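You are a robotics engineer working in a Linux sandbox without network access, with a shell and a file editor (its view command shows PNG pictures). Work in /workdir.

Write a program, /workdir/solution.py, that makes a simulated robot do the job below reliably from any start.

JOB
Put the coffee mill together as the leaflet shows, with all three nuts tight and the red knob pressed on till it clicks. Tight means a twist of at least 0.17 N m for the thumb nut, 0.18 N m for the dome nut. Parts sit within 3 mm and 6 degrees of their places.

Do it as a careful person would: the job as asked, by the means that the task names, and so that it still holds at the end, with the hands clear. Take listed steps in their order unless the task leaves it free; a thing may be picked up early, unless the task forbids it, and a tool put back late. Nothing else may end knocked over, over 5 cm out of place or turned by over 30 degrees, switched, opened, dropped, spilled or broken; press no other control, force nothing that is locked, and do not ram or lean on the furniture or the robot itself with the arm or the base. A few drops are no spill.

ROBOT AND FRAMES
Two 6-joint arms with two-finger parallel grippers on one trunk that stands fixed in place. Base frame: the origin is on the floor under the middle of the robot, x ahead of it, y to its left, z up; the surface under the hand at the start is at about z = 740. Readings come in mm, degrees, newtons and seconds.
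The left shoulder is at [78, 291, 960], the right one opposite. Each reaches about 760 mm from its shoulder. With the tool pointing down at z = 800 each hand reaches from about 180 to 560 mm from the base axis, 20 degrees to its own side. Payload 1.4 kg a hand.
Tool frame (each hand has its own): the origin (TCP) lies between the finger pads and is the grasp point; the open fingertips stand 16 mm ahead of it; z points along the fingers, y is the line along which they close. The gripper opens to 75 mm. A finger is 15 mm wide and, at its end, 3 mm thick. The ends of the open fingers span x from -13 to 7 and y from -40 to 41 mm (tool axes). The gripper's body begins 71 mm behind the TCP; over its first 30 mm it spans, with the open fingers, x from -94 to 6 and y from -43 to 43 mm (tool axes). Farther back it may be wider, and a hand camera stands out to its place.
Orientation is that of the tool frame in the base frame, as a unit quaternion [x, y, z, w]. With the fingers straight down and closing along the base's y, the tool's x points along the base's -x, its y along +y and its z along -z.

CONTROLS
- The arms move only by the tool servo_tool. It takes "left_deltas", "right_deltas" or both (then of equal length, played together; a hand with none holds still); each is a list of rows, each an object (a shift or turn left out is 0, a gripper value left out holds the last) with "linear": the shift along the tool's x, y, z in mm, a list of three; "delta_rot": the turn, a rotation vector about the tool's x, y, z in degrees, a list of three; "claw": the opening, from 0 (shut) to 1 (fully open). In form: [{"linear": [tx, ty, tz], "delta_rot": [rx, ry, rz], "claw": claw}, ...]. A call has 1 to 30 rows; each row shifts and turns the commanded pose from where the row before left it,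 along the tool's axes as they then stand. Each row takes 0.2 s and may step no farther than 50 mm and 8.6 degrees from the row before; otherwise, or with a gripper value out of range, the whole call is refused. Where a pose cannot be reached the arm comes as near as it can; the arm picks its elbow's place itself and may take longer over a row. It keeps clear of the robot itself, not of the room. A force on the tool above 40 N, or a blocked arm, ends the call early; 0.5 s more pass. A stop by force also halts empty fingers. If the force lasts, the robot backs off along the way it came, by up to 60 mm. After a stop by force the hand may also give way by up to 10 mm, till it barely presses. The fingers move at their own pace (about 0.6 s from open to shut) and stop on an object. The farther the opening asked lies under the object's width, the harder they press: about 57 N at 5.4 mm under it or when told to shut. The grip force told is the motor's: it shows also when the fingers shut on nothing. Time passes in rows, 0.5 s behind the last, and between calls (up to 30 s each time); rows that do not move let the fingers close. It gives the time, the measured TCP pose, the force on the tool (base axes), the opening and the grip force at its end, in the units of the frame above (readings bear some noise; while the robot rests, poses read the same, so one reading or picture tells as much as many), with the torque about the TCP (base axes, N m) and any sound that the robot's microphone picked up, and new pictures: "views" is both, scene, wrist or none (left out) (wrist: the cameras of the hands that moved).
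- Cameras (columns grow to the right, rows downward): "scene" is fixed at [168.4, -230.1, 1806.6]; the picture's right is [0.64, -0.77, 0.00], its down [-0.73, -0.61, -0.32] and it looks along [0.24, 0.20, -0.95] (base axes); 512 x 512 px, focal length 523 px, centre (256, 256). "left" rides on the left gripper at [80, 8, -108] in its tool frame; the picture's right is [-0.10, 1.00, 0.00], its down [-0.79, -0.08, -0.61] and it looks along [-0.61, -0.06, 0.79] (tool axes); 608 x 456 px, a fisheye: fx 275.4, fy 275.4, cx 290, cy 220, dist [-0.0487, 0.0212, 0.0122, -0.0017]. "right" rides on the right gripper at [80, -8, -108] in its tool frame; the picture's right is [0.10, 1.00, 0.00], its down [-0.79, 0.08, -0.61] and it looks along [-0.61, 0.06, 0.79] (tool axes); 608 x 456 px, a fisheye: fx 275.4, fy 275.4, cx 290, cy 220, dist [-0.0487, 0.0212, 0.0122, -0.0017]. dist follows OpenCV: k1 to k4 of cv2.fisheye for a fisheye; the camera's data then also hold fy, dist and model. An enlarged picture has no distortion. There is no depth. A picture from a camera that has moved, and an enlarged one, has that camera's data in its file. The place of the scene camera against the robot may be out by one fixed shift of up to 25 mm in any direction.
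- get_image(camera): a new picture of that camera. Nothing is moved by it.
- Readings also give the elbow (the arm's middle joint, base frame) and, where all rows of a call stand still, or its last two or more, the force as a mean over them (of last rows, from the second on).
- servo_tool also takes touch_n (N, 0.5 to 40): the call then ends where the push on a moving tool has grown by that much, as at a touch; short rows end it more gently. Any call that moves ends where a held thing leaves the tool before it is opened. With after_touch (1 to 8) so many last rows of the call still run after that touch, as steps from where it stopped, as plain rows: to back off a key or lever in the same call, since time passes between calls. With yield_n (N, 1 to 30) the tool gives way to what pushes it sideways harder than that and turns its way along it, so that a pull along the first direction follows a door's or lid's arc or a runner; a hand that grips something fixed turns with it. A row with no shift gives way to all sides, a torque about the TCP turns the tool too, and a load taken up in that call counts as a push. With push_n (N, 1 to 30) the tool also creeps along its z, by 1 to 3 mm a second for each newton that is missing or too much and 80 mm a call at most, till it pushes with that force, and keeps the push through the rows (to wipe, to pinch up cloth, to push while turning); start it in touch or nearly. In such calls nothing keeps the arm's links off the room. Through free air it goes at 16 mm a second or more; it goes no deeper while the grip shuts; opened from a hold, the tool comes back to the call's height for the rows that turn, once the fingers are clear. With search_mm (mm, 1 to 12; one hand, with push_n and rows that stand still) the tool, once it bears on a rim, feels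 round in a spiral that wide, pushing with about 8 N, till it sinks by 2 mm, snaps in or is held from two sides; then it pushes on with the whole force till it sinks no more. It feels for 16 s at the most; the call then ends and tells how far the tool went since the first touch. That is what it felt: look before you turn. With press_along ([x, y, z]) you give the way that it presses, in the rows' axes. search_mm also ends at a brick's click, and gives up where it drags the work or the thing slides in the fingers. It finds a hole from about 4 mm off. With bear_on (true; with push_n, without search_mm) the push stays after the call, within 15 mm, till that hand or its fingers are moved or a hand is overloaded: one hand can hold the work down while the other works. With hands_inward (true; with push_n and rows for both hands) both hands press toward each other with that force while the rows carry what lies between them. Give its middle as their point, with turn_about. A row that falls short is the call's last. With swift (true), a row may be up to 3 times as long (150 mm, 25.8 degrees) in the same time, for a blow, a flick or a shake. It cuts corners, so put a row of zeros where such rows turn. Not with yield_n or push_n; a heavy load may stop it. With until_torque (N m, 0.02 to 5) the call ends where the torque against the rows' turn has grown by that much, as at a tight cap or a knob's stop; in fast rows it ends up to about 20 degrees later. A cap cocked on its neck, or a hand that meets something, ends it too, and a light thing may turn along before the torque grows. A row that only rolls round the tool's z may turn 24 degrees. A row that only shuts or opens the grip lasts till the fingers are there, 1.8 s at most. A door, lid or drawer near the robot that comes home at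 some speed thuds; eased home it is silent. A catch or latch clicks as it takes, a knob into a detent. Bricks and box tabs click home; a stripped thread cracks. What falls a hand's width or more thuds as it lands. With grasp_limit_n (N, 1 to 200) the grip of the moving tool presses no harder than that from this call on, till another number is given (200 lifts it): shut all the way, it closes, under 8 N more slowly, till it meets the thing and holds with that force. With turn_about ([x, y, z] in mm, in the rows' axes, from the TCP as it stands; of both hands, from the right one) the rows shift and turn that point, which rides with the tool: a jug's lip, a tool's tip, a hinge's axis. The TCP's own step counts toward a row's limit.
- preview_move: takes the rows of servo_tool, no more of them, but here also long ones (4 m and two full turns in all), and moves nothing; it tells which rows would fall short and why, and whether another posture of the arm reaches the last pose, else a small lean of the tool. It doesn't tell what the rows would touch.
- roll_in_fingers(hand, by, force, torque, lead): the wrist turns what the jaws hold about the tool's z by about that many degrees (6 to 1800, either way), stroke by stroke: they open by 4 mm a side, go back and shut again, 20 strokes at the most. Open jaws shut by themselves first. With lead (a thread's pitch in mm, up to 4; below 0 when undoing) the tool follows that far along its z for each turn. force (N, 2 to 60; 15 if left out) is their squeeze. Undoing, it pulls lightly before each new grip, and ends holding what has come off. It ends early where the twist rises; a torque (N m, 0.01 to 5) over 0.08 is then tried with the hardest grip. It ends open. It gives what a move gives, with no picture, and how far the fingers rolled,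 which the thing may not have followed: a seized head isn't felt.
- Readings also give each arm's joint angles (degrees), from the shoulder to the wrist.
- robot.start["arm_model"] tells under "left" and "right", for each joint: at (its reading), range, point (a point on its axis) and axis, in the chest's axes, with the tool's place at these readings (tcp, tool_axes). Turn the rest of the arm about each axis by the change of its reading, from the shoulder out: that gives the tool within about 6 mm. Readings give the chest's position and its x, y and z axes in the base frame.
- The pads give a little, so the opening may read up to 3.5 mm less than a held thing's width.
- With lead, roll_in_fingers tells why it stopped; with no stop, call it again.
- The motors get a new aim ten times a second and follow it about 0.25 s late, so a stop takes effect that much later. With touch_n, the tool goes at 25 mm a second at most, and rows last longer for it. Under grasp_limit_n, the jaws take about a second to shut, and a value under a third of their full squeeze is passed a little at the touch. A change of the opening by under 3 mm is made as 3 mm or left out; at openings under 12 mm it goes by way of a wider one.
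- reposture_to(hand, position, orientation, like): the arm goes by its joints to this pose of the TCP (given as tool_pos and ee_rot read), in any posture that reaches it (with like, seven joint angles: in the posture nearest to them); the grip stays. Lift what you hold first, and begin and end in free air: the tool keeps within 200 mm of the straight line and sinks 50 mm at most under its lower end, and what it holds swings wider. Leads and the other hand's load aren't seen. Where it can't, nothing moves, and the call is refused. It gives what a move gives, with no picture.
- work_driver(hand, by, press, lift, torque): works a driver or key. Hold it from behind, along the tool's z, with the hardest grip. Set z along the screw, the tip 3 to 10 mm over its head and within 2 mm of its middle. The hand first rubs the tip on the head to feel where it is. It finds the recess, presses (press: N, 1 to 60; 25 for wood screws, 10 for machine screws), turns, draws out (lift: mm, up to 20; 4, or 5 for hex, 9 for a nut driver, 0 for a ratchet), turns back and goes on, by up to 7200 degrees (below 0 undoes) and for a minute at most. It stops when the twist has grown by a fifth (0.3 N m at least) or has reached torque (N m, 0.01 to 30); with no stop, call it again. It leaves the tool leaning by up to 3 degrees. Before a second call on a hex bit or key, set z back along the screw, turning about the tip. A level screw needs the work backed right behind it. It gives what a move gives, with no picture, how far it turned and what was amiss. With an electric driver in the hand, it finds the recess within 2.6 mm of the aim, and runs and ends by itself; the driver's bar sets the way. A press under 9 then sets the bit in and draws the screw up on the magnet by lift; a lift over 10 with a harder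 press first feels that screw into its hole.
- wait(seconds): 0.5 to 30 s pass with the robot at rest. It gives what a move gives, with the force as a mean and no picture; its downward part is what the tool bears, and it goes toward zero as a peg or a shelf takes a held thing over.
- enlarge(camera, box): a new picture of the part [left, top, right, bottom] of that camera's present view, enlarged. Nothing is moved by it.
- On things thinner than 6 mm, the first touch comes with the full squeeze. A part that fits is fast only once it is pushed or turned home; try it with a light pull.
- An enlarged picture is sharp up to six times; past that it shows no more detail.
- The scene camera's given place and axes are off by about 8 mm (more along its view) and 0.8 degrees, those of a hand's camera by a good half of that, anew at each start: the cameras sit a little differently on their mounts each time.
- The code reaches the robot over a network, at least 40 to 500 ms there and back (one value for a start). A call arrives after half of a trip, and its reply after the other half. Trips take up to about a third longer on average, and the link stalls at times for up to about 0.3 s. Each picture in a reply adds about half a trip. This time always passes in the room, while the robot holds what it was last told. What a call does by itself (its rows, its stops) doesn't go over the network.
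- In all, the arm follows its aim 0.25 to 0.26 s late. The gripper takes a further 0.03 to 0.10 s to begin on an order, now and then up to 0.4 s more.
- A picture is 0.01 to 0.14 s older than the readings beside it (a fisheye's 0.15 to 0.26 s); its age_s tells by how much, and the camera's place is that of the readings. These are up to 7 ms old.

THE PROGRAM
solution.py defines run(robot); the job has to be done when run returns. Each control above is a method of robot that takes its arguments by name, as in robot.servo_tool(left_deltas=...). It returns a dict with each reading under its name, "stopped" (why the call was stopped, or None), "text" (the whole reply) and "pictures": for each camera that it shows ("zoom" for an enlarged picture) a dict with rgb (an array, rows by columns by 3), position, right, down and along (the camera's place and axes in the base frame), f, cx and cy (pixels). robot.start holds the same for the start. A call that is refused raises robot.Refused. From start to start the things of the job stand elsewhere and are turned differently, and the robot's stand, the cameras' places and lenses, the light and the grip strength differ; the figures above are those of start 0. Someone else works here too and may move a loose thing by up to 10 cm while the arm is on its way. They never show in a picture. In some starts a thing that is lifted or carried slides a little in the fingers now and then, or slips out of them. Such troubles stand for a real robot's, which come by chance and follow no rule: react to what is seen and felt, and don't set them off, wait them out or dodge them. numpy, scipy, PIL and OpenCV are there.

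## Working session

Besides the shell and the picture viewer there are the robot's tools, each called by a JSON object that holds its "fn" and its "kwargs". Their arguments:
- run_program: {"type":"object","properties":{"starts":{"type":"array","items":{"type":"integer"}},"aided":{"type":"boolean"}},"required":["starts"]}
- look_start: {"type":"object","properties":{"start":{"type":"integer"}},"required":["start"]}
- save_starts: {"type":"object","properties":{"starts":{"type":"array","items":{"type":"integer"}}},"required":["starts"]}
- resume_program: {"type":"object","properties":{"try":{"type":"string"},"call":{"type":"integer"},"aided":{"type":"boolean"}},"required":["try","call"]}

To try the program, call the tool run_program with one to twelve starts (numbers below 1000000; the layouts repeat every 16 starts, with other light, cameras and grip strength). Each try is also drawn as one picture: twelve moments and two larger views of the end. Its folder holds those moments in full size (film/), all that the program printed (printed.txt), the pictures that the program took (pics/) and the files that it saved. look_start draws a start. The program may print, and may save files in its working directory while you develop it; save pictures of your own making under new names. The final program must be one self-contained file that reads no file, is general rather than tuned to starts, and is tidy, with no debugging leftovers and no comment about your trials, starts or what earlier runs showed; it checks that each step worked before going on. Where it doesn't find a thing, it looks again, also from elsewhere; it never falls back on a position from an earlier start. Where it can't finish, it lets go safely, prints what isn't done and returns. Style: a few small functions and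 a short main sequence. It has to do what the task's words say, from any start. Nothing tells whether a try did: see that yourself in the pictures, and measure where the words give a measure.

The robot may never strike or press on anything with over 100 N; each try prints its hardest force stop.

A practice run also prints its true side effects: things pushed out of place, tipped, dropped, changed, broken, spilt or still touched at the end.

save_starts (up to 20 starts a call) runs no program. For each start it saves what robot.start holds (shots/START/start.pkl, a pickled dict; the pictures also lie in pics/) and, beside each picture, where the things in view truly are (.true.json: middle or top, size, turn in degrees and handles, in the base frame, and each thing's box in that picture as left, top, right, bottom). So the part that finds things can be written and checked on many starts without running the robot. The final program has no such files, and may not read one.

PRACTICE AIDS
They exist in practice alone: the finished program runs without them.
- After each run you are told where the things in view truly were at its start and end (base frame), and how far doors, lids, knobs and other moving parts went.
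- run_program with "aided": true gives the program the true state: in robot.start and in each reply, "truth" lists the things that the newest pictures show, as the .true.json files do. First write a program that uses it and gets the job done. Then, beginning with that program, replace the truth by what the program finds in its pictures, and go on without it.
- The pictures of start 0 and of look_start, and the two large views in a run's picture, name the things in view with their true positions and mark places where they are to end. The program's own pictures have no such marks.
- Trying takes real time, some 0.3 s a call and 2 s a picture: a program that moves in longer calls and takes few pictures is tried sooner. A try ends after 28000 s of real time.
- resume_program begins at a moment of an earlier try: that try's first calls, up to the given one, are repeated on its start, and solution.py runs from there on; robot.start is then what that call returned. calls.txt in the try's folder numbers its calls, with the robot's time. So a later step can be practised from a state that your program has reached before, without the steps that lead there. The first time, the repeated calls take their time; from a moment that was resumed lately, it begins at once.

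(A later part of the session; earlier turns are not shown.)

```bash
cd /workdir/src; cat i_handling.py
```

```text
# ---------------------------------------------------------------- taking hold and letting go

ROUND, ALONG, ACROSS = range(0, 360, 15), (0, 180), (90, 270)
# kind: where it is pinched, how far the fingertips go past that, its width there, the hand's headings on it
GRIPS = {
    "case": [((0, y, 96), 4, 45, ALONG) for y in (-44.3, 44.3)] + [((x, 0, 96), 4, 45, ACROSS) for x in (-44.3, 44.3)],
    "drawer": [((x, -3.8, 38), 8, 8, ALONG) for x in (-20, 20)] + [((x, 48, 31), 8, 5, ACROSS) for x in (-40.6, 40.6)]
    + [((0, 103, 31), 8, 5, ALONG)],
    "spindle": [((0, 0, 63), 5, 10, ROUND), ((0, 0, 46), 6, 10, ()), ((0, 0, 80), 4, 10, ())],
    "ring burr": [((0, 0, 18), 3.5, 42, ROUND)],
    "hopper": [((0, 0, 40), 7, 66, ROUND)], "thumb nut": [((0, 0, 8.7), 4.7, 24, ROUND)],
    "bush": [((0, 0, 19), 6, 21, ROUND)], "lid": [((0, 0, 9.5), 4, 30, ROUND)],
    "collar": [((0, 0, 4.5), 3, 34, ROUND)],
    "crank": [((0, 0, 6), 4, 22, (0, 160, 180, 200))] + [((x, 0, 4), 3, 12, ALONG) for x in (30, 58)]
    + [((82, 0, 18), 7, 6, range(0, 360, 30))],
    "dome nut": [((0, 0, 5), 3.5, 26, ROUND)], "knob": [((0, 0, 27), 9, 27, ROUND)],
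}
WEIGHTS = {"case": 8.5, "drawer": 1.0, "hopper": 0.7, "spindle": 0.5, "crank": 0.4}
TILTS = (0, 8, 16, 24, 32, 40, 48, -8, -16, -24, -32)
TIPPING_TILTS = (-36, -30, -24, 42, 48, 54)
SPARE, SPINDLE_TIP, EASY = 14, 192, 0.35


class Lost(Failed):
    """A part is not where it should be."""

    def __init__(self, part, why):
        super().__init__(f"the {part.kind} {why}")
        part.astray = True


def pinching(place, yaw, tilt):
    """The tool pose whose fingertips reach down to a place."""
    forward_by = np.clip(tilt / 10, -3.5, 3.5)
    corner = (6.5 - abs(forward_by)) * abs(np.sin(np.radians(tilt)))
    return above(pointing(place, yaw, tilt) @ shift(-forward_by, 0, -16), corner)


def upright(pose):
    return lean(pose) < 20


def slant(hand):
    """How far the fingers are from pointing down."""
    return 180 - lean(hand)


def hover(part):
    """The way up from a part to where the fingers are clear of it and of the spindle."""
    on_spindle = part.mounted() and norm(part.local[:2, 3]) < 20
    return np.array([0, 0, 70 if part.kind == "spindle" else max(40, (SPINDLE_TIP + 12 - part.local[2, 3]) * on_spindle)])


def opening_for(kind, width):
    """How wide the fingers are on their way to a part; the spindle topples at a touch."""
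    return min(OPEN, width + SPARE * (2.2 if kind == "spindle" else 1))


class Grip:
    """A hand's pose on a part."""

    def __init__(self, arm, pose, width, kind=None):
        self.arm, self.pose, self.width, self.opening = arm, pose, width, opening_for(kind, width)

    def ease(self, bench, pose, way, but):
        """How well the open hand gets to the part at a pose, coming along a way; at 0 it can't."""
        hands = [frame(way * share) @ pose @ self.pose for share in (0, 0.4, 1)]
        if any(leeway(inverse(self.arm.side, above(hand, -15))) < -10 for hand in hands[::2]):
            return 0
        skin = gripper(self.opening).skin
        height = apply(hands[0], skin)[:, 2] - MAT - np.where(skin[:, 2] < -20, 6, -4)
        if height.min() < 0:
            return 0
        postures = [self.arm.solve(hand) for hand in hands[::2]]
        spare = min(map(leeway, postures)) - 2
        if spare < 0:
            return 0
        room = min([bench.room(apply(hand, skin), but) for hand in hands]
                   + [self.arm.off_trunk(joints, self.opening) for joints in postures]) - 2
        failures = sum(norm(untwist(inv(shunned) @ hands[-1])) < 25 for shunned in self.arm.shunned)
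        return np.clip(min(spare / 12, room / 6, height.min() / 4), 0, 1) ** 0.5 * (1 - slant(hands[0]) / 100) / (1 + failures)

    def sight(self, bench, pose, way, but):
        """Less than 1 if something would stand between the camera and the part, on the way or at the end."""
        hand = pose @ self.pose
        eye = apply(hand, self.arm.mount[:3, 3])
        clear = [bench.room(np.linspace(eye + back, hand[:3, 3], 14)[2:-2], but) > 0 for back in (way, 0)]
        return np.where(clear, 1, (0.4, 0.6)).prod()


def grips(bench, part, pose, tilts=TILTS):
    """The grips that a part's own shape leaves free when it lies at a pose."""
    floor = apply(pose, part.shape.skin)[:, 2].min() + 1.5
    for site, depth, width, yaws in GRIPS[part.kind]:
        place = apply(pose, site) - (0, 0, depth)
        place[2] = max(place[2], floor)
        along, yaws = (pose[:3, 0], yaws) if abs(pose[2, 2]) > 0.7 else (pose[:3, 2], ALONG)
        skin = gripper(opening_for(part.kind, width)).skin
        for yaw, tilt in product(yaws, tilts):
            hand = inv(pose) @ pinching(place, heading(along) + yaw, tilt)
            if part.kind == "case" or gap(apply(hand, skin[skin[:, 2] > -60]), part.shape.solids) > 1:
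                yield from (Grip(arm, hand, width, part.kind) for arm in bench.arms)


def rated(bench, part, pose, candidates):
    """The grips that serve at a pose, the easiest first."""
    setting = (bench, pose, hover(part), [part, *bench.carried(part)])
    pairs = [(ease * grip.sight(*setting), grip) for grip in candidates if (ease := grip.ease(*setting)) > 0]
    return sorted(pairs, key=lambda pair: -pair[0])


def choose(bench, part, pairs, goals, way, least=0):
    """The best of the rated grips that also serves at one of the goals, and that goal."""
    def worth(grip, goal):
        roll = wrap(heading((goal @ grip.pose)[:3, 1]) - 90 - bearing(grip.arm, goal[:3, 3]))
        return grip.ease(bench, goal, way, [part, *bench.carried(part)]) * (1 - abs(roll) / 2000)

    plan = None
    for ease, grip in pairs if goals else ():
        if ease > least:
            there, goal = max(((worth(grip, goal), goal) for goal in goals), key=lambda option: option[0])
            if there > least:
                least, plan = 1.05 * min(ease, there), (grip, goal)
    return plan


def free_places(bench, part, toward):
    """Places on the mat with room for a part, those handy for the arms and near a point first."""
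    taken = footprint([thing.skin() for thing in bench.things if thing not in (part, bench.trunk)]) | bench.reserved
    room = depth_of(~taken & bench.inside(0) & (GRID[..., 0] > bench.trunk.pose[0, 3] + 170)) - LOOKS[part.kind][0]
    reach = np.minimum(*(norm(GRID[..., :2] - shoulder(side)[:2], axis=2) for side in SIDES))
    cost = (0.2 * norm(GRID[..., :2] - toward[:2], axis=2) + 2 * (45 - room).clip(0) + 1.5 * (reach - 400).clip(0)
            + 1.5 * (270 - reach).clip(0) + (250 - GRID[..., 0]).clip(0) + 999 * (room < 12))
    for _ in range(16):
        place = GRID.reshape(-1, 3)[cost.argmin()] - (0, 0, 3)
        cost[norm(GRID - place, axis=2) < 35] = np.inf
        yield place


def placings(bench, part, stance, place):
    """The poses with this stance over a place in which a part touches nothing."""
    stance = frame(-apply(stance, part.centre)) @ stance
    stance = shift(z=-apply(stance, part.shape.skin)[:, 2].min()) @ stance
    poses = [frame(place, (0, 0, yaw)) @ stance for yaw in range(0, 360, 20)]
    clouds = (apply(pose, part.shape.skin) for pose in poses)
    return [pose for pose, points in zip(poses, clouds)
            if bench.room(points, [part]) > 12 and not bench.reserved[cells(points)].any()]


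def level(pose):
    """The pose with its small lean taken out."""
    return frame(pose[:3, 3], (0, 0, heading(pose[:3, 0]))) if upright(pose) else pose


def at_rest(part, pose):
    """The pose into which a part settles on the mat from this one."""
    tip = min(np.abs(LOOKS[part.kind][2]) - lean(pose), key=abs)
    pose = about(apply(pose, part.centre), unit(np.cross((0, 0, 1), pose[:3, 2])) * tip) @ pose
    return above(pose, MAT - apply(pose, part.shape.skin)[:, 2].min())


def shiftings(bench, part, toward, least=0):
    """Plans to set a part down elsewhere, as it lies."""
    if part.carrier in bench.arms:
        pairs = [(1, Grip(part.carrier, inv(part.local), round(part.carrier.width), part.kind))]
    else:
        pairs = rated(bench, part, part.pose, grips(bench, part, part.pose))
    for place in free_places(bench, part, toward) if pairs else ():
        goals = placings(bench, part, at_rest(part, part.pose), place)
        while plan := choose(bench, part, pairs, goals, hover(part), least):
            yield plan
            goals = [goal for goal in goals if norm(untwist(inv(goal) @ plan[1])[3:]) > 30
                     and (part.kind in PERIODS or not upright(goal))]


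def shifting(bench, part):
    """A plan to set a part down on free ground nearby."""
    return next(shiftings(bench, part, part.middle()), None)


def righting(bench, part, pose):
    """A plan to tip a part from a pose toward upright: from upside down onto its side, from there onto its foot."""
    wanted = 0 if lean(pose) < 135 else 90
    pairs = rated(bench, part, pose, grips(bench, part, pose, TIPPING_TILTS))
    for place, short, (ease, grip) in product(islice(free_places(bench, part, pose[:3, 3]), 3), (0, 9, 18), pairs[:8]):
        tipped = (frame(turn=(pose @ grip.pose)[:3, 1] * way * (lean(pose) - wanted - short)) @ pose for way in (1, -1))
        for stance in (stance for stance in tipped if abs(lean(stance) - wanted) < 20):
            if plan := choose(bench, part, [(ease, grip)], placings(bench, part, stance, place), hover(part), 0.1):
                return plan


def see_mill(bench, view, but=None):
    """Takes the mill to be where this picture shows it."""
    parts = [part for part in bench.fitted("spindle", "hopper") if part is not but][-1:]
    mill, others = Shape().add(CASE), bench.solids([bench.case, *parts])
    for part in parts:
        mill.add(part.shape, part.local)
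    pose, found = refit(view, mill, bench.case.pose, within(4, (0.7, 0.7, 3)), 10, others)
    if found < 0.6:
        pose, found = best([(pose, found), see_case(view, bench.case.pose, others, mill)])
    log("refit", Thing("mill", bench.case.pose, mill), view, pose, found, others)
    if found < 0.45:
        raise Lost(bench.case, "is not where it was")
    bench.case.put(pose)


def see_held(bench, view, part):
    """Measures how a part sits in the fingers, where it may have slid or turned; tells whether it was seen."""
    arm, others = part.carrier, bench.solids([part])
    if arm.width < 3:
        raise Lost(part, "has left the fingers")
    pose, found = refit(view, part.shape, part.pose, within(2, (1.5, 1.5, 3)), 8, others)
    if found < 0.8:
        slips = [arm.pose @ frame((0, 0, z), (0, pitch, roll)) @ part.local
                 for z, pitch, roll in product((-3, 0, 3, 6, 10), range(-24, 25, 8), (-10, 0, 10))]
        slipped, score = seek(view, part.shape, slips, 10, within(3, 3), others, 6, 1.2)
        log("slipped", part, view, slipped, score, others)
        if score > found + 0.08:
            pose, found = slipped, score
    log("refit", part, view, pose, found, others)
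    if found > 0.4:
        part.seen_at(pose)
    return found > 0.4


def locate(bench, arm, part, reach):
    """Looks at a part before the fingers and notes where it lies."""
    if part.mounted():
        return part.seat.see(arm.look(part.middle(), part.reach + 60), 3)
    view, others = arm.look(part.middle(), part.reach + reach + 8), bench.solids([part, *bench.named("kerb"), *bench.named("leaflet")])
    if part is bench.case:
        return see_mill(bench, view)
    height = 1.5 + slant(arm.pose) / 16
    pose, found = fit_lying(view, part.shape, part.pose, reach, others, height)
    if found < 0.8:
        pose, found = best([(pose, found), refit(view, part.shape, part.pose, lying(part.pose, height), reach, others)])
    if part.kind == "ring burr":
        spins = (pose @ turn(z=yaw) for yaw in range(-90, 90, 6))
        fits = [fit([view], part.shape, spin, lying(spin, height), 1, others) for spin in spins]
        pose, found = best([(pose, found + 0.04), *fits])
    log("locate", part, view, pose, found, others)
    if found + likeness(view, part.kind, pose, others) / 3 > 0.48:
        part.seen_at(pose)
    elif likeness(view, part.kind, part.pose, others) > -1:
        raise Lost(part, "is not where it was")


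def approach(bench, part, grip):
    """Brings the open fingers round a part."""
    arm, clear = grip.arm, hover(part)[2]

    def hand(height):
        return above(part.pose @ grip.pose, height)

    arm.jaws(grip.opening)
    bench.travel(arm, hand(clear))
    arm.resync()
    locate(bench, arm, part, 12)
    arm.move(hand(clear), 2.5)
    arm.move(hand(3), 6)
    locate(bench, arm, part, 5)
    arm.settle(hand(0), 1.2)


def take(bench, part, grip):
    """Takes hold of a part."""
    arm = grip.arm
    approach(bench, part, grip)
    arm.jaws(0)
    log("shut", part.kind, arm.width, untwist(inv(part.pose @ grip.pose) @ arm.pose))
    if not grip.width - 6 < arm.width < grip.width + 3:
        arm.jaws(grip.opening)
        raise Lost(part, "was missed by the fingers")
    part.put(part.pose, arm)
    arm.load = (apply(part.local, part.centre), WEIGHTS.get(part.kind, 0))


def pick_up(bench, part, grip):
    arm, height = grip.arm, hover(part)[2] if part.mounted() else 20
    take(bench, part, grip)
    arm.move(above(arm.pose, height))
    see_held(bench, arm.look(part.middle(), part.reach + 15), part)


def let_go(arm, part, way, carrier=None):
    pose, arm.load = part.pose, NO_LOAD
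    arm.relax()
    arm.jaws(opening_for(part.kind, arm.width))
    part.put(pose, carrier)
    arm.move(frame(way) @ arm.pose)


def set_down(bench, part, goal):
    """Stands a held part on the mat."""
    arm, part.seat = part.carrier, None
    bench.travel(arm, above(goal @ inv(part.local), 25))
    see_held(bench, arm.look(part.middle(), part.reach + 15), part)
    arm.move(above(goal @ inv(part.local), 4))
    arm.settle(above(goal @ inv(part.local), 4), 1.5, part.local[:3, 3], (0.3, 0.3, 0.7, 1, 1, 0.1))
    arm.move(above(goal @ inv(part.local), -2))
    let_go(arm, part, hover(part))
    part.put(at_rest(part, goal))
    locate(bench, arm, part, 20)


def make_room(bench, part):
    """Moves the nearest neighbour of a part that no grip serves for."""
    for neighbour in sorted(bench.loose(), key=lambda thing: norm(thing.middle() - part.middle())):
        if neighbour is not part and neighbour.gap(part.skin()) < 40:
            if plan := shifting(bench, neighbour):
                return carry(bench, neighbour, plan)


def carry(bench, part, plan):
    """Picks a part up, unless it is held, and sets it down as planned."""
    if plan is None:
        if part.carrier is None:
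            make_room(bench, part)
            raise Lost(part, "lies where no grip serves")
        raise Failed(f"there is no place to set the {part.kind} down")
    grip, goal = plan
    log("carry", part.kind, grip.arm.side, slant(part.pose @ grip.pose), slant(goal @ grip.pose), goal[:3, 3], lean(goal))
    if part.carrier is not grip.arm:
        pick_up(bench, part, grip)
    set_down(bench, part, goal)


def fetch(bench, part, goals, way, usable):
    """Picks a part up by a grip that serves at one of the goals, shifting or righting it first if need be."""
    def onward(pose, least):
        pairs = rated(bench, part, pose, filter(usable, grips(bench, part, pose, TILTS if upright(pose) else TIPPING_TILTS)))
        return choose(bench, part, pairs, goals, way, least) or not upright(pose) and righting(bench, part, pose)

    def next_move(least):
        detours = islice(shiftings(bench, part, goals[0][:3, 3], least), 24)
        return onward(part.pose, least) or next((plan for plan in detours if onward(plan[1], least)), None)

    for count in range(5):
        plan = count == 0 and next_move(EASY) or next_move(0) or next(shiftings(bench, part, goals[0][:3, 3]), None)
        if plan and any(plan[1] is goal for goal in goals):
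            log("fetch", part.kind, plan[0].arm.side, slant(part.pose @ plan[0].pose))
            pick_up(bench, part, plan[0])
            return plan[1]
        carry(bench, part, plan)
    raise Failed(f"the {part.kind} can't be got hold of the right way")
```

```bash
cd /workdir/src; cat j_fitting.py k_screwing.py
```

```text
# ---------------------------------------------------------------- fitting the parts

# kind: what it is fitted to, its seat's height on that, the heights over the seat at which it meets something,
# how much its turn matters
SEATS = {
    "drawer": ("case", 13.8, [105.6], 0.8), "spindle": ("case", 79, [11], 0), "ring burr": ("case", 90, [10], 0.4),
    "hopper": ("case", 100, [60, 12], 1), "thumb nut": ("case", 102.5, [9.5], 0),
    "bush": ("spindle", 54.5, [58.5, 8.5], 0), "lid": ("spindle", 68, [14], 0), "collar": ("spindle", 82, [31], 0),
    "crank": ("spindle", 93, [20], 0.25), "dome nut": ("spindle", 104.6, [8.4], 0), "knob": ("crank", 8.2, [17.4], 0),
}
DRAWER_LEFT_OUT, HUB = 42, (0, 0, 5.3)


def drooping(pose):
    """The ways a crank can hang on its square."""
    return [pose @ about(HUB, (0, droop, 0)) for droop in (0, 3, 6)]


def sagging(pose, out):
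    """The ways the drawer can hang when it is so far out."""
    return [pose @ about((0, out - 8, 0), (sag, 0, 0)) for sag in (range(0, 14, 2) if out > 40 else [0])]


def see_crank(bench, view, span=12):
    """Measures where the crank points and how it hangs, and by its hub where the spindle is; tells whether it was seen."""
    crank, spindle, clamped = bench.named("crank")[0], bench.named("spindle")[0], bool(bench.fitted("dome nut"))
    shape, others = Shape().add(crank.shape), bench.solids([crank, *bench.fitted("knob")])
    for knob in bench.fitted("knob"):
        shape.add(knob.shape, knob.seat.local)
    holds = hinged(shape, HUB, within(0.8, (0.2, 0.2, 8) if clamped else (1, 2, 8)))

    def poses(turns):
        hubs = (bench.case.pose @ frame((0, 0, 172), (0, 0, heading(crank.local[:3, 0]) + by)) for by in turns)
        return [pose for hub in hubs for pose in drooping(hub)[:1 if clamped else None]]

    fits = [fit([view], shape, pose, holds, 1.5, others) for pose in poses([0])]
    if best(fits)[1] < 0.8 and not any(arm.busy for arm in bench.arms):
        guesses = likeliest(view, shape, poses(np.arange(-span, span, 1.5)), 4, others, 2)
        fits += [fit([view], shape, pose, holds, 1.5, others) for pose in guesses]
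    pose, found = best(fits)
    log("base", Thing("crank", crank.pose, shape), view, pose, found, others, untwist(inv(poses([0])[0]) @ pose), heading((inv(bench.case.pose) @ pose)[:3, 0]))
    if found > 0.4:
        crank.put(pose, bench.case)
        spindle.local = shift(*apply(crank.local, HUB)[:2], 79)
    return found > 0.4


def see_spindle(bench, view):
    """Measures how the spindle leans."""
    if bench.fitted("crank"):
        return see_crank(bench, view)
    spindle = bench.named("spindle")[0]
    others, holds = bench.solids([spindle]), hinged(spindle.shape, (0, 0, 10), within(0.3, (0.6, 0.6, 8)))
    pose, found, _ = fit([view], spindle.shape, spindle.pose, holds, 1.0, others)
    log("base", spindle, view, pose, found, others)
    if found > 0.4:
        spindle.put(pose, bench.case)


class Seat:
    """The place on the mill where a part belongs."""

    def __init__(self, bench, part, place):
        base, height, self.entries, self.keyed = SEATS[part.kind]
        self.bench, self.part, self.base = bench, part, bench.named(base)[0]
        self.local, self.axis = shift(*place, height), turn(x=90 * (part.kind == "drawer"))
        self.clear = self.entries[0] + (20 if part.kind == "drawer" else 12)
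        if part.kind != "spindle" and not any(place):
            self.clear = 12 + SPINDLE_TIP + MAT - self.pose()[2, 3]

    def pose(self, height=0, x=0, y=0, yaw=0):
        """The part's pose so far from the seat."""
        return self.base.pose @ self.local @ self.axis @ frame((x, y, height), (0, 0, yaw)) @ inv(self.axis)

    def miss(self):
        return untwist(inv(self.pose() @ self.axis) @ self.part.pose @ self.axis)

    def reached(self):
        """Tells whether the part was last seen on the seat."""
        miss = self.miss()
        return self.part.mounted() and norm(miss[:2]) < 3 and abs(miss[2]) < 4 and norm(miss[3:5]) < 9

    def centre_on(self, base):
        """Puts the seat on the axis of another part."""
        local = inv(base.pose) @ self.pose()
        self.base, self.local = base, frame((0, 0, local[2, 3]), (0, 0, heading(local[:3, 0])))

    def find(self, view):
        """Takes the seat to be where this picture shows it."""
        see_mill(self.bench, view, self.part)
        if self.base.kind in ("spindle", "crank"):
            see_spindle(self.bench, view)

    def see(self, view, span, enough=0.6):
        """Finds the part on its way to the seat, within a span of where it was."""
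        part, bench, miss = self.part, self.bench, self.miss()
        self.find(view)
        aside, turns = 2 if part.kind == "knob" else 0.7, 0.7 if part.kind == "drawer" else (2, 2, 5)
        holds = hinged(part.shape, (0, 0, 0), within((aside, aside, 3), turns, self.axis))
        others, was = bench.solids([part]), np.clip(miss[2], 0, self.clear)
        heights = np.arange(max(0, was - span), min(was + span, self.clear), 2)
        guesses = [self.pose(height, yaw=miss[5]) for height in heights]
        if part.kind == "crank":
            guesses = [pose for guess, by in product(guesses, range(-10, 11, 2)) for pose in drooping(guess @ turn(z=by))]
            guesses = likeliest(view, part.shape, guesses, 12, others)
        if part.kind == "drawer":
            guesses = [pose for height in heights for pose in sagging(self.pose(height), height)]
        pose, found = best(fit([view], part.shape, guess, holds, 1.5, others) for guess in guesses)
        if found < 0.6 and part.kind != "drawer":
            pose, found = best([(pose, found), seek(view, part.shape, guesses, 3, holds, others, 3)])
        log("mounted", part, view, pose, found, others, untwist(inv(self.pose()) @ pose))
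        if found < enough:
            raise Lost(part, "is not on the mill")
        part.put(pose, self.base if part.kind == "knob" else bench.case)
        if part.kind in ("spindle", "hopper") and self.reached():
            part.local = above(level(part.local) if part.kind == "hopper" else part.local, self.local[2, 3] - part.local[2, 3])

    def watch(self, span, enough=0.6, aside=0):
        """Takes a camera to the seat and looks for the part there."""
        place = apply(self.pose(), self.part.centre * (self.part.kind != "drawer"))
        self.see(self.bench.watch(place, 95, self.bench.carried(self.bench.case), aside), span, enough)


class Fitting:
    """Brings a part to its seat, by pictures that show them both."""

    def __init__(self, bench, part, yaws, place=(0, 0), usable=lambda grip: slant(grip.pose) < 50):
        """Fetches the part and holds it before the seat at this place, turned by one of the yaws."""
        seat, short = Seat(bench, part, place), DRAWER_LEFT_OUT * (part.kind == "drawer")
        goals, before = [seat.pose(short, yaw=yaw) for yaw in yaws], seat.pose()
        goal = fetch(bench, part, goals, (before @ seat.axis)[:3, 2] * (seat.clear - short), usable)
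        seat.local = seat.local @ turn(z=heading((inv(before) @ goal)[:3, 0]))
        self.bench, self.part, self.arm, self.seat, part.seat = bench, part, part.carrier, seat, seat
        self.nose, self.weights = np.zeros(3), (1, 1, 0.3, 0.25, 0.25, 0.02 + seat.keyed)
        if part.kind == "drawer":
            self.nose, self.weights = np.array([0, seat.entries[0], 0]), (1, 1, 1, 0.6, 0.6, seat.keyed)
        bench.travel(self.arm, self.hand(seat.clear))
        self.look()
        self.arm.settle(self.hand(seat.clear), 2)

    def hand(self, *offset):
        """The hand's pose that has the part so far from its seat."""
        return self.seat.pose(*offset) @ inv(self.part.local)

    def height(self):
        return self.seat.miss()[2]

    def look(self):
        view = self.arm.look(apply(self.part.pose, self.nose * 0.6), 80 + 0.4 * norm(self.nose))
        self.seat.find(view)
        if not see_held(self.bench, view, self.part):
            raise Failed(f"the {self.part.kind} is not in the fingers as it was")
        log("miss", self.seat.miss())

    def aim(self, height, tolerance):
        for _ in range(3):
            self.arm.settle(self.hand(height), tolerance, apply(self.part.local, self.nose), self.weights)
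            self.look()
            if norm(self.arm.way(self.hand(height), apply(self.part.local, self.nose), self.weights)) < 1.5 * tolerance:
                break

    def lower(self, height, enough, radii=(1, 2, 3)):
        """Goes in toward a height, and feels round if the part catches; tells whether it got far enough."""
        self.arm.move(self.hand(height))
        for radius in radii:
            log("lower", height, self.seat.miss())
            if self.height() < enough:
                return True
            lightly = max(height, self.height() - 4)
            self.arm.follow([self.arm.solve(self.hand(lightly, radius * np.cos(a), radius * np.sin(a)))
                             for a in np.radians(range(0, 405, 45))] + [self.arm.solve(self.hand(height))])
        log("lower", height, self.seat.miss())
        return self.height() < enough

    def enter(self, entry, depth=7):
        for _ in range(3):
            self.arm.move(self.hand(entry + 4))
            self.aim(entry + 3, 0.6)
            if self.lower(entry - depth, entry - depth / 2):
                return
        raise Failed(f"the {self.part.kind} does not go in")

    def slide(self, height):
        """Slides the part on till it is so far from its seat; tells whether it got there."""
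        while self.height() > height + 16 and self.lower(self.height() - 14, self.height() - 10):
            pass
        return self.lower(height - 2, height + 2.5)

    def leave(self):
        """Lets go, draws the fingers clear and looks where the part is."""
        tips = apply(self.arm.pose, (0, 0, 16))[2] - MAT
        over_spindle = norm(self.arm.pose[:2, 3] - self.bench.case.pose[:2, 3]) < 40
        let_go(self.arm, self.part, (0, 0, max(25, (SPINDLE_TIP + 12 - tips) * over_spindle)), self.bench.case)
        self.seat.see(self.arm.look(self.part.middle(), 40 + max(45, self.part.reach)), 15)


def seated(part):
    return part.seat is not None and part.seat.reached()


def mount(bench, part, yaws=ROUND):
    """Slides a part down to its seat."""
    if not seated(part):
        fitting = Fitting(bench, part, yaws)
        for entry in fitting.seat.entries:
            fitting.enter(entry)
            if part.kind == "bush":
                fitting.seat.centre_on(bench.named("hopper")[0])
                fitting.slide(14)
        fitting.slide(0)
        fitting.leave()
    if not seated(part):
        raise Failed(f"the {part.kind} is not on its seat")
# ---------------------------------------------------------------- screwing

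STUDS = ((48, 48), (-48, -48))
PITCHES, LEAD_INS = {"thumb nut": 0.8, "dome nut": 1.0}, {"thumb nut": 2.5, "dome nut": 1.2}
SLACKS = {"thumb nut": 10, "dome nut": 20}  # by how much the fingers open to turn back
SNUG, TIGHT = 0.15, 0.19  # twists as they are read


def is_tight(felt):
    """Tells whether the last twists are over the limit by more than the wrist's friction can account for."""
    return any(np.mean(felt[-count:]) > TIGHT + 0.2 / count ** 0.5 for count in range(1, len(felt) + 1))


def stroke(side, case, stud):
    """By how many degrees an upright hand can turn a thumb nut, between the hopper and its wrist's limit."""
    out = apply(case, (*stud, 0))[:2] - shoulder(side)[:2]
    aside = abs(wrap(heading(case[:2, :2] @ stud) - heading(out)))
    return min(120, 173 - aside) * (230 < norm(out) < 440)


def threaded(nut):
    """Tells whether a nut was last seen on its thread."""
    return nut.mounted() and nut.seat.miss()[2] < nut.seat.entries[0] - LEAD_INS[nut.kind]


class Screwing:
    """Turns a nut with an upright hand, stroke by stroke."""

    def __init__(self, bench, nut, arm, place):
        """Brings the nut over its thread, or the fingers round it if it is on that."""
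        def usable(grip):
            return grip.arm is arm and slant(grip.pose) < 4

        self.bench, self.nut, self.arm, self.width, self.fitting = bench, nut, arm, GRIPS[nut.kind][0][2], None
        self.opening = self.width + SLACKS[nut.kind]
        if threaded(nut):
            nut.put(nut.seat.pose(nut.seat.miss()[2]), bench.case)
            pairs = rated(bench, nut, nut.pose, filter(usable, grips(bench, nut, nut.pose)))
            if not pairs:
                raise Failed(f"no grip serves for the {nut.kind}")
            approach(bench, nut, pairs[0][1])
            self.grip = pairs[0][1].pose
        else:
            self.fitting = Fitting(bench, nut, ROUND, place, usable)
            self.grip = inv(nut.local)
        self.seat, self.height, self.angle, self.ends = nut.seat, max(0, nut.seat.miss()[2]), 0, []

    def hand(self, angle, height):
        return self.seat.pose(height, yaw=angle) @ self.grip

    def free_angles(self, way):
        """The angles with room for the hand, as far as it can turn one way."""
        skin = gripper(self.opening).skin
        for angle in range(0, 50 * way, way):
            hand = self.hand(angle, 0)
            spare = min(leeway(self.arm.solve(hand)), self.bench.room(apply(hand, skin[skin[:, 2] < 5]), [self.nut]))
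            if spare < 1.5:
                break
            if spare > 6:
                yield angle

    def turn_to(self, angle, height, pace=15, **options):
        angles = np.linspace(self.angle, angle, int(abs(angle - self.angle) / pace) + 2)[1:]
        self.angle = angle
        self.arm.follow([self.arm.solve(self.hand(a, height)) for a in angles], swift=pace > 8, **options)

    def release(self):
        """Opens the fingers; that the crank then springs back in the other hand does no harm."""
        with suppress(Slipped):
            self.arm.jaws(self.opening)

    def turn_back(self):
        """Turns the open fingers back, and lifts them over the nut if they have caught on it."""
        self.release()
        self.turn_to(self.ends[0], self.height, 16, width=self.opening)
        hand = self.hand(self.angle, self.height)
        if self.arm.short_of(hand) > 4:
            log("caught", self.arm.short_of(hand))
            self.arm.move(above(self.arm.pose, 24))
            self.arm.move(above(hand, 24), 3)
            self.arm.move(hand)

    def turn_on(self, angle, pace, **options):
        """Turns the gripped nut to an angle; gives the twist that is felt, or None if the fingers slip off."""
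        self.height = max(0, self.height - PITCHES[self.nut.kind] * (self.angle - angle) / 360)
        try:
            self.turn_to(angle, self.height, pace, **options)
        except Slipped:
            self.angle -= self.arm.way(self.hand(angle, self.height), (0, 0, 0), 1)[5]
            log("slipped off", self.angle, self.arm.width)
            return None
        log("stroke" if options else "firm", self.arm.reply[self.arm.side + "_ft_torque"][2], self.arm.width, self.arm.way(self.hand(self.angle, self.height), (0, 0, 0), 1))
        return self.arm.reply[self.arm.side + "_ft_torque"][2]

    def see_nut(self):
        """Measures where the mill is and how high the nut stands over its seat."""
        self.arm.resync()
        view = self.arm.look(self.nut.middle(), 85)
        self.seat.find(view)
        others = self.bench.solids([self.nut])
        pose, found = best(fit([view], self.nut.shape, self.seat.pose(height), within((0.5, 0.5, 3), 0.3), 1, others)
                           for height in np.arange(0, self.height + 3, 1.5))
        log("nut", self.nut, view, pose, found, others, untwist(inv(self.seat.pose()) @ pose))
        if found < 0.3:
            raise Lost(self.nut, "is not on its thread")
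        if found > 0.5:
            self.height = max(0, (inv(self.seat.pose()) @ pose)[2, 3])
        self.nut.put(self.seat.pose(self.height), self.bench.case)

    def start(self):
        """Presses the nut on and turns it till the thread has it."""
        entry, lead_in = self.seat.entries[0], LEAD_INS[self.nut.kind]
        for _ in range(3):
            self.turn_to(self.ends[0], entry + 4)
            self.seat.local, self.ends, self.angle = self.seat.local @ turn(z=self.angle), self.ends - self.angle, 0
            self.fitting.aim(entry + 3, 0.6)
            self.grip = inv(self.nut.local)
            self.fitting.lower(entry - lead_in - 3.5, entry - lead_in)
            before = self.seat.miss()[2]
            self.turn_to(self.ends[1], entry - lead_in - 5, 7)
            self.height = self.seat.miss()[2]
            log("started", self.seat.miss())
            if self.height < max(entry - lead_in, min(entry - lead_in + 1.2, before - 0.5)):
                return self.nut.put(self.seat.pose(self.height), self.bench.case)
            self.arm.move(self.hand(self.angle, entry + 4))
        raise Failed(f"the {self.nut.kind} does not take")

    def run_down(self):
        """Turns the nut with a light grip till it begins to resist or must be down."""
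        self.turn_back()
        self.see_nut()
        per_stroke, before = PITCHES[self.nut.kind] * (self.ends[0] - self.ends[1]) / 360, 0
        for count in range(1, int(1.2 * self.height / per_stroke) + 3):
            felt = self.turn_on(self.ends[1], 15, width=self.width - 2.5)
            self.turn_back()
            if felt is None or felt + before > SNUG * 2:
                return
            if count % 4 == 0:
                self.see_nut()
            before = felt

    def tighten(self):
        """Turns the nut slowly with the firmest grip till it keeps resisting."""
        felt = []
        for _ in range(16):
            self.see_nut()
            self.arm.settle(self.hand(self.angle, self.height), 1)
            self.arm.jaws(0)
            if self.arm.width < self.width - 8:
                raise Lost(self.nut, "was missed by the fingers")
            last = 0
            while last is not None and self.angle > self.ends[1] + 8:
                last = self.turn_on(max(self.angle - 15, self.ends[1]), 5)
                felt.append(TIGHT + 0.1 if last is None else last)
                if is_tight(felt):
                    return
            self.turn_back()
        raise Failed(f"the {self.nut.kind} does not get tight")

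    def finish(self):
        """Screws the nut down tight and leaves it."""
        self.seat.find(self.arm.look(self.nut.middle(), 85))
        angles = [*self.free_angles(5), *self.free_angles(-5)] or [0]
        self.ends = np.array([max(angles), min(angles)])
        log("ends", self.ends)
        if self.ends[0] - self.ends[1] < 20:
            raise Failed(f"there is no room to turn the {self.nut.kind}")
        if self.fitting:
            self.start()
        self.run_down()
        self.tighten()
        self.release()
        self.turn_to(self.angle, self.height, width=self.opening)
        self.see_nut()
        self.arm.move(above(self.arm.pose, 30))
        if self.height > 4.5:
            raise Failed(f"the {self.nut.kind} is not down")


def screw_thumb_nut(bench, nut):
    bench.named("hopper")[0].seat.watch(3)
    taken = [other.local[:2, 3] for other in bench.fitted("thumb nut")]
    stud = min((stud for stud in STUDS if all(norm(place - stud) > 9 for place in taken)),
               key=lambda stud: norm(apply(bench.case.pose, (*stud, 0)) - nut.middle()))
    arm = max(bench.arms, key=lambda arm: stroke(arm.side, bench.case.pose, stud))
    Screwing(bench, nut, arm, stud).finish()
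```

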